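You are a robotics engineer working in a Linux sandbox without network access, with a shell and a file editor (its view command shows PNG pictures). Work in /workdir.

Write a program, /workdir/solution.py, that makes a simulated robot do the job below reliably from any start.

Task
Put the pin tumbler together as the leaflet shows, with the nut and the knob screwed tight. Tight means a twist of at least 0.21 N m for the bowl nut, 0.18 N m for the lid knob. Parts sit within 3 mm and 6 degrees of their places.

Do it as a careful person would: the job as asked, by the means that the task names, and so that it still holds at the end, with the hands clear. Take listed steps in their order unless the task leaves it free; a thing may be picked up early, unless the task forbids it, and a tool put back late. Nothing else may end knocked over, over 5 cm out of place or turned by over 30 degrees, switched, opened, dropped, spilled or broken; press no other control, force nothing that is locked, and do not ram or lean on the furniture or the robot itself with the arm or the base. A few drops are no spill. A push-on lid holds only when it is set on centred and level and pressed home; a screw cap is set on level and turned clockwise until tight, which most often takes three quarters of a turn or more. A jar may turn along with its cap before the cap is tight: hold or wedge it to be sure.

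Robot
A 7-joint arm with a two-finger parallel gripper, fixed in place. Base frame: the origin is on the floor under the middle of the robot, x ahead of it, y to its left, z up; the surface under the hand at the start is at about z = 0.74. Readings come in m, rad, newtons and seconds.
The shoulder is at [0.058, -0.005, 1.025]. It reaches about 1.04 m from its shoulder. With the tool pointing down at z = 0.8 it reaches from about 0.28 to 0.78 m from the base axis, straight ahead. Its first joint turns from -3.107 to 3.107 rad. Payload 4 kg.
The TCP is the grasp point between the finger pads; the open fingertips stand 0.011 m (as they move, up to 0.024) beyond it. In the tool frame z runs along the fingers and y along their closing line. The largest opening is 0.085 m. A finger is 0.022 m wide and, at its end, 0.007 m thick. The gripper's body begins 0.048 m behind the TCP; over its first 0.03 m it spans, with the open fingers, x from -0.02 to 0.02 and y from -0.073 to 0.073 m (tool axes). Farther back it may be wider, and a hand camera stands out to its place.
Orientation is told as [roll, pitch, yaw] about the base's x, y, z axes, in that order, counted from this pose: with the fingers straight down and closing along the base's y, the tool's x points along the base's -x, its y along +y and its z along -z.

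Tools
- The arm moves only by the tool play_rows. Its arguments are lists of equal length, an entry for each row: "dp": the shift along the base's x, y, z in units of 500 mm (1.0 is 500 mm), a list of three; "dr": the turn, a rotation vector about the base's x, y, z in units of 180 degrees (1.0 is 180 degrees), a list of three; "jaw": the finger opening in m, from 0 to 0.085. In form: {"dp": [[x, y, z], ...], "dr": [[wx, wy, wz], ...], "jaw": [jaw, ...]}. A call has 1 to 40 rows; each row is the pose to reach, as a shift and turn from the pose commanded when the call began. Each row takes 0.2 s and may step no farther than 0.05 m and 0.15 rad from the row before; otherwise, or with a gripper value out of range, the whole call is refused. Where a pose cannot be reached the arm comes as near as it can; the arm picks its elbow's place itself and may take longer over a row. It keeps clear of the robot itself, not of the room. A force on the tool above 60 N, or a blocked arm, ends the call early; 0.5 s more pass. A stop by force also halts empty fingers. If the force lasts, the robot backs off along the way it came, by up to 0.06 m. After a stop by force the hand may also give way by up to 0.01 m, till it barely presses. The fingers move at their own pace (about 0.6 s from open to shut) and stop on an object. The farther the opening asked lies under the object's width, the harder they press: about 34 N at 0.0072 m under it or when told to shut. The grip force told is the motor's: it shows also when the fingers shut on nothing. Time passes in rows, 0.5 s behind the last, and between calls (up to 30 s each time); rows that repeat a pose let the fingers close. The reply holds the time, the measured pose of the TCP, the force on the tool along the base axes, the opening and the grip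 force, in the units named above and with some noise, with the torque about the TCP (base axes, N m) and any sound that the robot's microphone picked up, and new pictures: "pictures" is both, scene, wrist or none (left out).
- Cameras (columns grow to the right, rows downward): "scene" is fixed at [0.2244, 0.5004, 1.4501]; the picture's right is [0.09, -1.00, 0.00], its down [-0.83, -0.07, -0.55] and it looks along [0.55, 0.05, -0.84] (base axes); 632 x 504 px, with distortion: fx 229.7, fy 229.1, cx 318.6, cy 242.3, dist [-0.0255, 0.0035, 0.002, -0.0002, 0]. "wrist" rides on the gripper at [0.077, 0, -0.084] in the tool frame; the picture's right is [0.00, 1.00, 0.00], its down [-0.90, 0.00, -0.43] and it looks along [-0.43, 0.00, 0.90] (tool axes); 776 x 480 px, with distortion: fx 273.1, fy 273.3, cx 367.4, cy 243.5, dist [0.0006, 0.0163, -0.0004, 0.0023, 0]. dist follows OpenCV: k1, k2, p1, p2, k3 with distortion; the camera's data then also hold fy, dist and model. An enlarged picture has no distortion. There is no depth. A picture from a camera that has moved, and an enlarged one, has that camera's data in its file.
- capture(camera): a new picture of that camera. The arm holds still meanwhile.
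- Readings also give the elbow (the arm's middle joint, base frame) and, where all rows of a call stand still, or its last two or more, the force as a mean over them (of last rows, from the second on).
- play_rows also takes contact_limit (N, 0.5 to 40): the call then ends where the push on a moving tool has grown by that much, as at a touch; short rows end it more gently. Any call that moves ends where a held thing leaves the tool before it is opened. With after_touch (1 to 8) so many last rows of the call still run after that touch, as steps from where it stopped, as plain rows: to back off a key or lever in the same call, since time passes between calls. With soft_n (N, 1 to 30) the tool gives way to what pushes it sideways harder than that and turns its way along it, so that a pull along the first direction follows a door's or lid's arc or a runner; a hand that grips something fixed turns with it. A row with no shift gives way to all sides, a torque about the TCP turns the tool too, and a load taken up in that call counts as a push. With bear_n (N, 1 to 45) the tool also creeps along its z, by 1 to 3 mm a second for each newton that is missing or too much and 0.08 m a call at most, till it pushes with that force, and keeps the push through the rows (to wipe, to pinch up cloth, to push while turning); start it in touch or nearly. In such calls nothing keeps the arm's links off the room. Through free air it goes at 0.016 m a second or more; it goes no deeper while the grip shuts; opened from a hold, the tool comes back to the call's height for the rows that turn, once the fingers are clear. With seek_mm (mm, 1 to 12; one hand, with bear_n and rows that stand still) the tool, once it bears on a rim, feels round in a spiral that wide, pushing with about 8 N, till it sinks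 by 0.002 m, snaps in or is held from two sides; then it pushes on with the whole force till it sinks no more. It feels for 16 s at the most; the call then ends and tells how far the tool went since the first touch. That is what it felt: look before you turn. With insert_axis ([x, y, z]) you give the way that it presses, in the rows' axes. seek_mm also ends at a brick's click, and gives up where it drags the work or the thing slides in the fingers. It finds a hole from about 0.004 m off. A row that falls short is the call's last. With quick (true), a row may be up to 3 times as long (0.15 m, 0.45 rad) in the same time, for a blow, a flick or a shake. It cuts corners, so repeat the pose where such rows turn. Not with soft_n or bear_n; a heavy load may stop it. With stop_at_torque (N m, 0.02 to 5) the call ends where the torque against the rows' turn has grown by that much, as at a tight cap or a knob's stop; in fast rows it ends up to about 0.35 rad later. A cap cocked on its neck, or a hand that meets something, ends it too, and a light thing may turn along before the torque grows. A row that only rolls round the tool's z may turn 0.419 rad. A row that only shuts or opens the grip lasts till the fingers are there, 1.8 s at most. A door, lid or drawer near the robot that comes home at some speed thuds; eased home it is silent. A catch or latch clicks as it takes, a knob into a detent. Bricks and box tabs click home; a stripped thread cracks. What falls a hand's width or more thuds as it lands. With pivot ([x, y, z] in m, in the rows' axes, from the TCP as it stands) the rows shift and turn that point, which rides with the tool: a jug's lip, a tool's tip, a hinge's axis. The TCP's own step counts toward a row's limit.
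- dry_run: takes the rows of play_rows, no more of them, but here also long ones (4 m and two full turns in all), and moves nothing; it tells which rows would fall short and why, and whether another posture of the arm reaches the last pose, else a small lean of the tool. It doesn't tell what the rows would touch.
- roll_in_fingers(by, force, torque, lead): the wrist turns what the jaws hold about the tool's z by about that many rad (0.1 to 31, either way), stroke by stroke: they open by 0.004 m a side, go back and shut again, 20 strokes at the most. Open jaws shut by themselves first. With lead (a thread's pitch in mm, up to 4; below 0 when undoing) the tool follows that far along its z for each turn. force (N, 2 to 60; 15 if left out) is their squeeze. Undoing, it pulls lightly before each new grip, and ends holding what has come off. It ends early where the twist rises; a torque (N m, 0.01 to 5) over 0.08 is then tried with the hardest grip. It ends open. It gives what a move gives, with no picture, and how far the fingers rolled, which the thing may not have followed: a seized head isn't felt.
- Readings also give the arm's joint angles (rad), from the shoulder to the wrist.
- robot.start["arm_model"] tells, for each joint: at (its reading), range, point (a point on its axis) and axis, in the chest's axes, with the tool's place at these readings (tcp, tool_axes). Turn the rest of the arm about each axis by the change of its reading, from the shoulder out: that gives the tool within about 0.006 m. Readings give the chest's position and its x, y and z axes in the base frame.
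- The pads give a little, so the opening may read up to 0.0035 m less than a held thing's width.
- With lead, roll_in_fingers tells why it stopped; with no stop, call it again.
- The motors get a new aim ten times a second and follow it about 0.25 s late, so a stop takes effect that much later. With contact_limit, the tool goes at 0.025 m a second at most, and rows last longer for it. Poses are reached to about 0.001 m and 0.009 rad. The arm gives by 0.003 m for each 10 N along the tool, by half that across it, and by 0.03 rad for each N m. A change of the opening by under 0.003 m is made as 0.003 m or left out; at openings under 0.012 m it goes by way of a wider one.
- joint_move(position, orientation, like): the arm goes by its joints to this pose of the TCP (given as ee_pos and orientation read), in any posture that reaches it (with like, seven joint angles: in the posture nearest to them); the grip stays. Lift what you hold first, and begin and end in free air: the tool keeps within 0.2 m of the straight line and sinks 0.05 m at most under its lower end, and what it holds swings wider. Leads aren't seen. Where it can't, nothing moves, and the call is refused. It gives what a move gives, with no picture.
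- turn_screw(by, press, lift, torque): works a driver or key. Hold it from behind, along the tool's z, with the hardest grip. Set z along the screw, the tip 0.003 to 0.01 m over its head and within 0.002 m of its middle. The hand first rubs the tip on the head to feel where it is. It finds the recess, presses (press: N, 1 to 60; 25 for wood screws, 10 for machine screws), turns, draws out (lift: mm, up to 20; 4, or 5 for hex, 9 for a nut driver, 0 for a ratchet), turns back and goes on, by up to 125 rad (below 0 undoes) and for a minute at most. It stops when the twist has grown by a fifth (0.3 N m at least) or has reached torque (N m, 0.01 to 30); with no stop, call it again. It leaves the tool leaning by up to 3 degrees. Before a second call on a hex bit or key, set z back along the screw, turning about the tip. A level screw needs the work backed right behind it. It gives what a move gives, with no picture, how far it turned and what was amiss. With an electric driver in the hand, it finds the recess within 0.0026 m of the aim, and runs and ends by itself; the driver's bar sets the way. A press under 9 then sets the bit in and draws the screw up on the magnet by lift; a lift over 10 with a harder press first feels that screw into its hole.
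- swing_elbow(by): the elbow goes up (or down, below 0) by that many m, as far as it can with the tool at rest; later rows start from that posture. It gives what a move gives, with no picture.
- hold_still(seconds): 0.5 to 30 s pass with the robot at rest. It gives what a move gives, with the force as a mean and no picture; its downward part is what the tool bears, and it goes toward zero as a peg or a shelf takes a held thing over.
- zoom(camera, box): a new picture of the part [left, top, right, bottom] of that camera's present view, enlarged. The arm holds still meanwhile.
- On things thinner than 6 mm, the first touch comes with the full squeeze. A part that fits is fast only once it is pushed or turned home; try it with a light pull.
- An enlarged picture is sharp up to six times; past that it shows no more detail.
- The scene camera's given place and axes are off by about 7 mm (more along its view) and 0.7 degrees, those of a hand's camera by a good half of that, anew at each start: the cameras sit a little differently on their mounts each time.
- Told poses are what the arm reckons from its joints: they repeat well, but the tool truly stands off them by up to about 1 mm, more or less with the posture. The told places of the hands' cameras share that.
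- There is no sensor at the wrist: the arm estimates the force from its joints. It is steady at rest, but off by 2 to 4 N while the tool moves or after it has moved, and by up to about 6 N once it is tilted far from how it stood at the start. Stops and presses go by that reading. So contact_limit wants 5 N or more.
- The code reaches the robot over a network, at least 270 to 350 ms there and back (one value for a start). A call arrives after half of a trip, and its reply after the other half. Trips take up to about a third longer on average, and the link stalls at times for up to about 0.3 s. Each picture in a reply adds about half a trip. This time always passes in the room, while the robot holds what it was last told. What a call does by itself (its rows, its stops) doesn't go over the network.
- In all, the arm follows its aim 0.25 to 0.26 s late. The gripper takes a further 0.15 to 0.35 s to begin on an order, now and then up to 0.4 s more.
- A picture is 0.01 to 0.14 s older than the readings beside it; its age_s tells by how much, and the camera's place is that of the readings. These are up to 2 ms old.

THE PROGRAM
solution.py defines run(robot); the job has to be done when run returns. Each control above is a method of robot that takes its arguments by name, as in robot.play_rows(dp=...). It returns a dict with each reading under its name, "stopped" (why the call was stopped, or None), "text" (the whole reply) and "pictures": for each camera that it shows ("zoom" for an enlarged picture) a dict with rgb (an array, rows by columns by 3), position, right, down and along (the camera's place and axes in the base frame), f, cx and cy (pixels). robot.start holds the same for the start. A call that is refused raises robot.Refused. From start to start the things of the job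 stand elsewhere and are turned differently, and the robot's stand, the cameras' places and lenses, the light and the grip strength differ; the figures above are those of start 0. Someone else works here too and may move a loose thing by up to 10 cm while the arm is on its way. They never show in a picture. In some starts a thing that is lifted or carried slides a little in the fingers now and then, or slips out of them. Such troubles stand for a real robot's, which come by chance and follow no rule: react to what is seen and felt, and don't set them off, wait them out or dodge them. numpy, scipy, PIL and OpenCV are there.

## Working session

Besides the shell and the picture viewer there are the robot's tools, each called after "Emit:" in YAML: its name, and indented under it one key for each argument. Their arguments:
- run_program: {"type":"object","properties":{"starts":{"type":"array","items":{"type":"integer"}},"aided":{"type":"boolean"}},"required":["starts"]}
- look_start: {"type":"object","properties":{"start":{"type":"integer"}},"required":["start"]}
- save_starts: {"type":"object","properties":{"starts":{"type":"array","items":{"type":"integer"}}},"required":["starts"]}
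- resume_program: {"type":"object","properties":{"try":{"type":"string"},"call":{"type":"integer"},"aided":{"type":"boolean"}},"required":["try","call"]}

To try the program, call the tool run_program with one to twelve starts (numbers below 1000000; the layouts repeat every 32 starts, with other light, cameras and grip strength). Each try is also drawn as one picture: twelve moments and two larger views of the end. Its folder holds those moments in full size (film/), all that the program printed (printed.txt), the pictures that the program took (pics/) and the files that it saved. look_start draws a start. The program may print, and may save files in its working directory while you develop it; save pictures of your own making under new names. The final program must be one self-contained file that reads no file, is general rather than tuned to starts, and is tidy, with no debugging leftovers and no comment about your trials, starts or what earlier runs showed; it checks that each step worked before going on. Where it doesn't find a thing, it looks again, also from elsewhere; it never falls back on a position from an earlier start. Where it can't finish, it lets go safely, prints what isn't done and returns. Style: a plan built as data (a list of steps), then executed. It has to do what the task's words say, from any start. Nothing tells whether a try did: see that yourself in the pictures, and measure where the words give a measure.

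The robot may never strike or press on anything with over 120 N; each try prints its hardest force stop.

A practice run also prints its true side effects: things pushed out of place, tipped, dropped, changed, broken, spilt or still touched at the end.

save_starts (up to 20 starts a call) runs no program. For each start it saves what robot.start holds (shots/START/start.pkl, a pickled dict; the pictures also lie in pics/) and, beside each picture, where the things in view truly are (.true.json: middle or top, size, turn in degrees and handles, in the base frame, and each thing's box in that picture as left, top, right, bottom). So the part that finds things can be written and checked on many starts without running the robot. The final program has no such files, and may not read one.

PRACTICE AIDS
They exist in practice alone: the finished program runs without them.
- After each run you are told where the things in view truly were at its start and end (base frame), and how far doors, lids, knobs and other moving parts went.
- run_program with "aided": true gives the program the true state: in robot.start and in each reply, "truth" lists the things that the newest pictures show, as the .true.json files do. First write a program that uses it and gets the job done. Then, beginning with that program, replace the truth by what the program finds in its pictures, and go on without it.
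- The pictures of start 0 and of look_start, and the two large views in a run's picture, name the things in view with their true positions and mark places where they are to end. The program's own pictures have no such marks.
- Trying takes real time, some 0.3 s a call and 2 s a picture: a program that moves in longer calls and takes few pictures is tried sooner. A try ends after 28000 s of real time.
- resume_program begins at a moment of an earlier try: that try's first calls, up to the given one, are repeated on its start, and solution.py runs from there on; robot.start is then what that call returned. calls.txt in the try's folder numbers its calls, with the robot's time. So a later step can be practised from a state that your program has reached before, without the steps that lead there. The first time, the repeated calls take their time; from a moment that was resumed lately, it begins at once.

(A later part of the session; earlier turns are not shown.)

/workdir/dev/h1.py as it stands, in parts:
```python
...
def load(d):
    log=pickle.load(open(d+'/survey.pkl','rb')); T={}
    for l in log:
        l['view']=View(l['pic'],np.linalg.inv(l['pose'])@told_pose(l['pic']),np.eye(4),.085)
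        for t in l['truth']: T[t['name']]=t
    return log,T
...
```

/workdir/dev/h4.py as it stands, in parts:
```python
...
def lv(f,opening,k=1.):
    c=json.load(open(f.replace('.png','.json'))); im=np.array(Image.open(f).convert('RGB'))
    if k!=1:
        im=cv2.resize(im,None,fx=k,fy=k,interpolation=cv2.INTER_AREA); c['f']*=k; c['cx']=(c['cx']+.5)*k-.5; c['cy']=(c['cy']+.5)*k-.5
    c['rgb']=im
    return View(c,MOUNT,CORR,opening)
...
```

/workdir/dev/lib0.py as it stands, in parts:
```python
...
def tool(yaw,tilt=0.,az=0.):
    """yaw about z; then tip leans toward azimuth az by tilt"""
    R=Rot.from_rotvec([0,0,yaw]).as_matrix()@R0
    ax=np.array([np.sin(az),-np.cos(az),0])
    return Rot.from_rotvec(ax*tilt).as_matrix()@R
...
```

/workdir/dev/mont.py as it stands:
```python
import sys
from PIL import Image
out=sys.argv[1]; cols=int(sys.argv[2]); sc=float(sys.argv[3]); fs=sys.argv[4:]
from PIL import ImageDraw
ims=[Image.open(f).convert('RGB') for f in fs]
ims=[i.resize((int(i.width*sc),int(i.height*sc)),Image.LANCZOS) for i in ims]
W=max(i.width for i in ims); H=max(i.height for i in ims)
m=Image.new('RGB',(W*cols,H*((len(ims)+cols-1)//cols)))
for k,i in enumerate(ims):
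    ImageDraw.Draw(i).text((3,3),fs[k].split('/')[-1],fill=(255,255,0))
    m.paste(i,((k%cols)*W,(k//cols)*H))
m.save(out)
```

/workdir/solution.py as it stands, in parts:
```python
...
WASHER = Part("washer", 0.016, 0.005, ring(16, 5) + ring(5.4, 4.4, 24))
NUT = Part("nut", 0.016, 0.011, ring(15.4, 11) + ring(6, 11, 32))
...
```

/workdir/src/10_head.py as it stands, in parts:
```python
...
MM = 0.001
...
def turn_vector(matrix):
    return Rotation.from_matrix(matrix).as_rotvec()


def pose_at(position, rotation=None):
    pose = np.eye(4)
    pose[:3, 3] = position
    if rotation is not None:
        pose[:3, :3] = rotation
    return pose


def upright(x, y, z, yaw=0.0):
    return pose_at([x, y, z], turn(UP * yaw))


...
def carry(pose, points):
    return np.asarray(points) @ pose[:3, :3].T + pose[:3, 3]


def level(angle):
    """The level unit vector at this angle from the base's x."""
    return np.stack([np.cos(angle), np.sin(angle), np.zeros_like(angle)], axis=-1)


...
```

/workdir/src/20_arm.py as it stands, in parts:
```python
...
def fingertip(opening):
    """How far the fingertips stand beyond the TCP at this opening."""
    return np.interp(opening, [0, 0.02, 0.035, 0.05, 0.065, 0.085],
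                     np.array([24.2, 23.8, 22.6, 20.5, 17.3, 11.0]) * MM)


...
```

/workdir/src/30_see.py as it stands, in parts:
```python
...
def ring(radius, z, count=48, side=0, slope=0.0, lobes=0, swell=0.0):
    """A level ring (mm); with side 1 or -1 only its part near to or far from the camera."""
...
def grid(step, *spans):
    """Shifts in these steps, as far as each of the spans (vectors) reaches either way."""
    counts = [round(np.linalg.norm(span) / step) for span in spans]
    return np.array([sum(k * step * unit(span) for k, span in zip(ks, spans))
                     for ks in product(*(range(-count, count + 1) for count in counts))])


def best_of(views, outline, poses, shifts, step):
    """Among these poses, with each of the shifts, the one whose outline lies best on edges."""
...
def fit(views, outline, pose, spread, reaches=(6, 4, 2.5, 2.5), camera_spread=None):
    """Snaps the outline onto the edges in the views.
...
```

```bash
cd /workdir && cut -c1-420 runs/009_start0/printed.txt | tail -14; cat runs/009_start0/calls.txt | tail -5; ls runs/009_start0; python3 - <<'E'
import pickle
s=pickle.load(open('shots/0/start.pkl','rb'))
print(s.keys()); print({k:(v if k!='rgb' else v.shape) for k,v in s['pictures']['wrist'].items()})
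E
nproc; free -g
```

```text
7 [-0.004, -0.025, 2.818] [0.22, 0.07, 0.32] [0.21, 0.16, 0.11, 0.07, 0.06] 0.12  chest axes: [[1.0, 0.0, 0.0], [0.0, 1.0, 0.0], [0.0, 0.0, 1.0]]
8 [-0.005, -0.024, 2.796] [0.1, -0.03, 0.34] [0.22, 0.17, 0.14, 0.1, 0.08] 0.14 [('motor deck', -46.0, 0.8), ('tumbler bowl', -32.0, 0.832), ('tumbler lid', -47.0, 0.74), ('bowl nut', -61.0, 0.899), ('lid knob', 5.0, 0.74)] chest axes: [[1.0, 0.0, 0.0], [0.0, 1.0, 0.0], [0.0, 0.0, 1.0]]
9 [-0.003, -0.024, 2.773] [0.21, -0.02, 0.31] [0.21, 0.15, 0.12, 0.09, 0.04] 0.12  chest axes: [[1.0, 0.0, 0.0], [0.0, 1.0, 0.0], [0.0, 0.0, 1.0]]
[('motor deck', -46.0, 0.8), ('tumbler bowl', -32.0, 0.832), ('tumbler lid', -47.0, 0.74), ('bowl nut', -62.0, 0.899), ('lid knob', 5.0, 0.74)]
0.3 575.1 ['fingers rolled: 0.122', 'strokes: 2', 'stopped: the twist at the wrist rose to the torque asked for']
[('motor deck', -44.0, 0.8), ('tumbler bowl', -29.0, 0.832), ('tumbler lid', -47.0, 0.74), ('bowl nut', -59.0, 0.899), ('lid knob', 5.0, 0.74)]
0.45 590.1 ['fingers rolled: 0.838', 'strokes: 2', 'stopped: the twist at the wrist rose to the torque asked for']
[('motor deck', -46.0, 0.8), ('tumbler bowl', -32.0, 0.832), ('tumbler lid', -47.0, 0.74), ('bowl nut', -62.0, 0.899), ('lid knob', 5.0, 0.74)]
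0.6 610.9 ['fingers rolled: 3.002', 'strokes: 2']
[('motor deck', -46.0, 0.8), ('tumbler bowl', -32.0, 0.832), ('tumbler lid', -47.0, 0.74), ('bowl nut', -62.0, 0.899), ('lid knob', 5.0, 0.74)]
0.9 639.3 ['fingers rolled: 3.002', 'strokes: 3']
[('motor deck', -46.0, 0.8), ('tumbler bowl', -32.0, 0.832), ('tumbler lid', -47.0, 0.74), ('bowl nut', -63.0, 0.899), ('lid knob', 5.0, 0.74)]
1.5 673.8 ['fingers rolled: 2.286', 'strokes: 4', 'stopped: it turns too hard, or the strokes slip, at about 0.55 N m']
[('motor deck', -44.0, 0.8), ('tumbler bowl', -29.0, 0.832), ('tumbler lid', -47.0, 0.74), ('bowl nut', -61.0, 0.899), ('lid knob', 5.0, 0.74)]
268 611.2 s capture
269 639.3 s roll_in_fingers
270 639.6 s capture
271 673.8 s roll_in_fingers
272 674.1 s capture
calls.txt
film
film.png
pics
printed.txt
solution.py
dict_keys(['stopped', 'text', 'time_s', 'ee_pos', 'orientation', 'wrist_force', 'torque', 'opening', 'grip_force', 'joint angles', 'elbow', 'chest position', 'chest axes', 'pictures', 'arm_model'])
{'position': array([0.3582, 0.1488, 1.1229]), 'right': array([ 0.0011,  1.    , -0.0022]), 'down': array([ 9.029e-01, -1.000e-04,  4.298e-01]), 'along': array([ 0.4298, -0.0024, -0.9029]), 'f': 273.1, 'cx': 367.4, 'cy': 243.5, 'fy': 273.3, 'dist': array([ 0.0006,  0.0163, -0.0004,  0.0023,  0.    ]), 'model': 'radial', 'age_s': 0.05, 'rgb': (480, 776, 3)}
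2
               total        used        free      shared  buff/cache   available
Mem:               3           0           3           0           0           3
Swap:              0           0           0
```

```bash
cd /workdir && python3 dev/h4.py && python3 dev/mont.py pics/b.png 2 0.8 runs/005_start0/pics/037_zoom.png runs/007_start0/pics/181_zoom.png runs/007_start0/pics/202_zoom.png runs/007_start0/pics/230_zoom.png
```

```text
spring 016 0.83 [0.9  0.71 1.08]  0.82 [0.72 0.57 1.07] [ 0.21 -0.28  0.  ]
spring 037 0.89 [1.23 0.73 0.55]  0.89 [1.06 0.05 0.5 ] [ 1.11 -0.22 -0.  ]
spring 058 0.87 [ 0.28 -0.17 -0.15]  0.87 [ 0.12 -0.04 -0.22] [-0.22 -0.18 -0.  ]
spring 079 0.84 [ 0.01  0.56 -0.13]  0.86 [ 0.15  0.72 -0.01] [-0.29  0.09 -0.  ]
spring 025 0.88 [-0.66  0.35 -0.91]  0.82 [-0.56  0.09 -0.9 ] [ 0.46  0.2  -0.  ]
spring 027 0.92 [-0.39  0.31 -0.63]  0.87 [-0.37  0.1  -0.69] [ 0.36  0.15 -0.  ]
spring 046 0.95 [-1.01  0.35 -0.69]  0.95 [-1.18  0.19 -0.67] [ 0.28 -0.36  0.  ]
spring 048 0.95 [-1.09  0.34 -0.74]  0.97 [-1.24  0.27 -0.64] [ 0.12 -0.5   0.  ]
spring 067 0.85 [-0.69  0.27 -0.43]  0.85 [-0.64  0.02 -0.44] [ 0.43  0.12 -0.  ]
spring 069 0.88 [-1.21  0.32 -0.96]  0.88 [-1.24  0.13 -0.98] [ 0.32 -0.01 -0.  ]
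spring 087 0.78 [-0.1   0.41 -0.67]  0.91 [ 0.36 -0.01 -0.5 ] [ 0.75  0.55 -0.  ]
spring 090 0.85 [-0.16  0.41 -0.74]  0.88 [ 0.36  0.02 -0.54] [ 0.7   0.61 -0.  ]
washer 181 0.92 [0.59 0.31 0.99]  0.92 [0.63 0.31 1.04] [-0.31  0.12  0.  ]
washer 199 0.77 [ 0.4  -0.23  1.04]  0.78 [ 0.67 -0.24  1.38] [-0.47  0.7  -0.01]
washer 186 0.90 [-0.62  0.4   0.76]  0.96 [-1.65  0.33 -0.44] [-0.87 -1.49  0.  ]
washer 189 0.86 [-0.47  0.26  0.94]  0.89 [-1.25  0.28  0.05] [-0.87 -1.2   0.  ]
washer 196 0.83 [-0.79  0.12  0.53]  0.92 [-1.01  0.19  0.36] [-1.04 -0.67  0.  ]
bowl nut 202 0.92 [1.62 0.09 1.74]  0.91 [1.29 0.03 1.4 ] [ 0.8  -0.99 -0.  ]
bowl nut 230 0.81 [ 1.   -0.08  1.92]  0.83 [ 0.29 -0.08  1.25] [ 1.11 -1.73 -0.02]
bowl nut 210 0.86 [1.1  0.3  1.94]  0.83 [0.56 0.21 1.43] [ 0.85 -1.32  0.  ]
bowl nut 213 0.87 [1.08 0.2  1.91]  0.88 [0.3  0.2  1.17] [ 0.11 -1.77  0.  ]
bowl nut 219 0.77 [0.48 0.08 1.57]  0.78 [-0.11  0.15  1.04] [ 0.27 -1.99  0.  ]
lid knob 262 0.96 [0.47 0.14 0.32]  0.95 [ 0.45 -0.02  0.33] [ 0.59 -0.15 -0.11]
lid knob 267 0.92 [-0.26  0.15 -0.75]  0.99 [-0.62  0.41 -0.94] [-0.96 -0.94  0.01]
lid knob 270 0.91 [-0.22  0.16 -0.68]  0.99 [-0.5   0.45 -0.86] [-1.11 -0.68 -0.09]
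lid knob 275 0.87 [ 0.08  0.18 -0.34]  0.99 [-0.62  0.43 -0.78] [-0.98 -1.75 -0.17]
```

```bash
cd /workdir && cat > dev/h5.py <<'E'
exec(open('dev/h4.py').read().split("if __name__")[0])
R7='runs/007_start0/pics/'
W=[(R7+'181',.048,upright(.592,.121,.754)),(R7+'199',.046,upright(.5446,.374,.894))]+[(R7+n,.032,None) for n in ('186','189','196')]
N=[(R7+'202',.048,upright(.639,.077,.748)),(R7+'230',.048,upright(.5446,.374,.899))]+[(R7+n,.032,None) for n in ('210','213','219')]
def test(part,cases,outs):
    vs=[]
    for f,op,g in cases:
        v=lv(f+'_zoom.png',op)
        if g is None: g=v.tool@pose_at([0,0,part.tips+fingertip(part.width)],np.diag([1.,-1,-1]))
        d=np.linalg.norm(carry(g,[0,0,part.height])-v.position); v=lv(f+'_zoom.png',op,4400*d/v.focal[0]); vs.append((v,g))
    for tag,o in outs:
        res=[]
        for v,g in vs:
            p=best_of([v],o,[g],grid(.5*MM,level(0.)*2*MM,level(np.pi/2)*2*MM),.5*MM)
            p2,q2,_=fit([v],o,p,[2*MM,2*MM,3*MM,.05,.05,0])
            res.append([q2,*(v.tool[:3,:3].T@(p2[:3,3]-g[:3,3])*1000*[1,1,-1]),*np.degrees(v.tool[:3,:3].T@turn_vector(p2[:3,:3]@g[:3,:3].T))[:2]])
        res=np.array(res); print(tag,'mean',res.mean(0),'sd',res.std(0))
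test(NUT,N,[((r,zt,zb,ri,zi),ring(r,zt,64,FAR,.3)+ring(r,zb,64,NEAR,-.3)+ring(ri,zi,32,NEAR,.3)) for r in (15.65,15.75,15.85) for zt,zb in ((10,1),(10.3,.7),(10.5,1)) for ri,zi in ((5.5,10.6),(5.3,11))])
test(WASHER,W,[((r,zt,zb,ri),ring(r,zt,64,FAR,.3)+ring(r,zb,64,NEAR,-.3)+ring(ri,zt,32,NEAR,.3)) for r in (15.85,15.92,16) for zt,zb in ((4.7,.3),(4.9,.3)) for ri in (5.4,5.6)])
E
python3 dev/h5.py
```

```text
(15.65, 10, 1, 5.5, 10.6) mean [ 0.85  0.25  0.11  0.84  0.46 -1.5 ] sd [0.05 0.47 0.14 0.17 0.36 0.32]
(15.65, 10, 1, 5.3, 11) mean [ 0.86  0.22  0.1   0.74  0.12 -2.92] sd [0.06 0.82 0.15 0.6  0.17 0.25]
(15.65, 10.3, 0.7, 5.5, 10.6) mean [ 0.83 -0.2   0.12  0.14  0.42 -0.99] sd [0.06 0.5  0.14 0.21 0.56 0.29]
(15.65, 10.3, 0.7, 5.3, 11) mean [ 0.84  0.1   0.1   0.41  0.   -2.13] sd [0.02 1.12 0.14 0.78 0.13 0.48]
(15.65, 10.5, 1, 5.5, 10.6) mean [ 0.86 -0.04  0.12  0.12  0.42 -0.55] sd [0.04 0.43 0.14 0.15 0.43 0.31]
(15.65, 10.5, 1, 5.3, 11) mean [ 0.85  0.07  0.11  0.16  0.07 -1.91] sd [0.03 0.82 0.14 0.59 0.18 0.18]
(15.75, 10, 1, 5.5, 10.6) mean [ 0.83  0.04  0.12  0.51  0.36 -1.48] sd [0.07 0.54 0.14 0.33 0.34 0.33]
(15.75, 10, 1, 5.3, 11) mean [ 0.85  0.01  0.11  0.42  0.12 -2.71] sd [0.04 0.87 0.14 0.58 0.16 0.32]
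(15.75, 10.3, 0.7, 5.5, 10.6) mean [ 0.86 -0.32  0.13 -0.11  0.07 -1.  ] sd [0.05 0.83 0.14 0.61 0.28 0.3 ]
(15.75, 10.3, 0.7, 5.3, 11) mean [ 0.83 -0.1   0.11  0.09  0.11 -2.06] sd [0.07 1.   0.14 0.63 0.18 0.47]
(15.75, 10.5, 1, 5.5, 10.6) mean [ 0.88 -0.05  0.12 -0.02  0.15 -0.51] sd [0.05 0.72 0.14 0.54 0.19 0.53]
(15.75, 10.5, 1, 5.3, 11) mean [ 0.84  0.03  0.11  0.05  0.08 -1.62] sd [0.03 0.99 0.14 0.61 0.18 0.37]
(15.85, 10, 1, 5.5, 10.6) mean [ 0.89 -0.14  0.11  0.21  0.23 -1.34] sd [0.04 0.71 0.14 0.56 0.28 0.33]
(15.85, 10, 1, 5.3, 11) mean [ 0.83 -0.08  0.11  0.25  0.13 -2.48] sd [0.04 0.96 0.13 0.58 0.19 0.36]
(15.85, 10.3, 0.7, 5.5, 10.6) mean [ 0.87 -0.6   0.13 -0.5   0.13 -0.89] sd [0.05 0.76 0.14 0.61 0.25 0.26]
(15.85, 10.3, 0.7, 5.3, 11) mean [ 0.82 -0.23  0.11 -0.16  0.18 -1.91] sd [0.08 0.86 0.14 0.48 0.22 0.41]
(15.85, 10.5, 1, 5.5, 10.6) mean [ 0.89 -0.33  0.12 -0.41  0.17 -0.37] sd [0.05 0.69 0.13 0.57 0.24 0.45]
(15.85, 10.5, 1, 5.3, 11) mean [ 0.84 -0.24  0.1  -0.34  0.1  -1.5 ] sd [0.04 1.01 0.14 0.61 0.21 0.37]
(15.85, 4.7, 0.3, 5.4) mean [ 0.9  -0.58  0.1   0.23 -0.75 -0.89] sd [0.04 1.04 0.3  0.63 0.25 0.79]
(15.85, 4.7, 0.3, 5.6) mean [ 0.88 -0.38  0.12  0.5  -0.75 -0.43] sd [0.04 0.92 0.31 0.49 0.34 0.63]
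(15.85, 4.9, 0.3, 5.4) mean [ 0.92 -0.71  0.1  -0.07 -0.81 -0.67] sd [0.04 1.09 0.3  0.69 0.25 0.89]
(15.85, 4.9, 0.3, 5.6) mean [ 0.89 -0.62  0.12  0.07 -0.75 -0.4 ] sd [0.05 1.02 0.31 0.58 0.29 0.75]
(15.92, 4.7, 0.3, 5.4) mean [ 0.9  -0.81  0.1  -0.09 -0.79 -0.78] sd [0.04 1.   0.3  0.55 0.27 0.76]
(15.92, 4.7, 0.3, 5.6) mean [ 0.88 -0.59  0.14  0.21 -0.77 -0.32] sd [0.04 0.85 0.31 0.42 0.35 0.59]
(15.92, 4.9, 0.3, 5.4) mean [ 0.91 -0.96  0.11 -0.4  -0.83 -0.57] sd [0.03 1.07 0.3  0.63 0.26 0.87]
(15.92, 4.9, 0.3, 5.6) mean [ 0.89 -0.9   0.13 -0.31 -0.74 -0.36] sd [0.05 1.   0.31 0.53 0.27 0.74]
(16, 4.7, 0.3, 5.4) mean [ 0.9  -1.02  0.11 -0.38 -0.81 -0.58] sd [0.03 0.89 0.29 0.37 0.32 0.64]
(16, 4.7, 0.3, 5.6) mean [ 0.88 -0.87  0.14 -0.17 -0.82 -0.23] sd [0.04 0.79 0.31 0.32 0.35 0.54]
(16, 4.9, 0.3, 5.4) mean [ 0.88 -1.14  0.12 -0.66 -0.88 -0.31] sd [0.02 0.94 0.3  0.44 0.32 0.7 ]
(16, 4.9, 0.3, 5.6) mean [ 0.88 -1.11  0.15 -0.59 -0.8  -0.18] sd [0.05 0.9  0.32 0.39 0.29 0.64]
```

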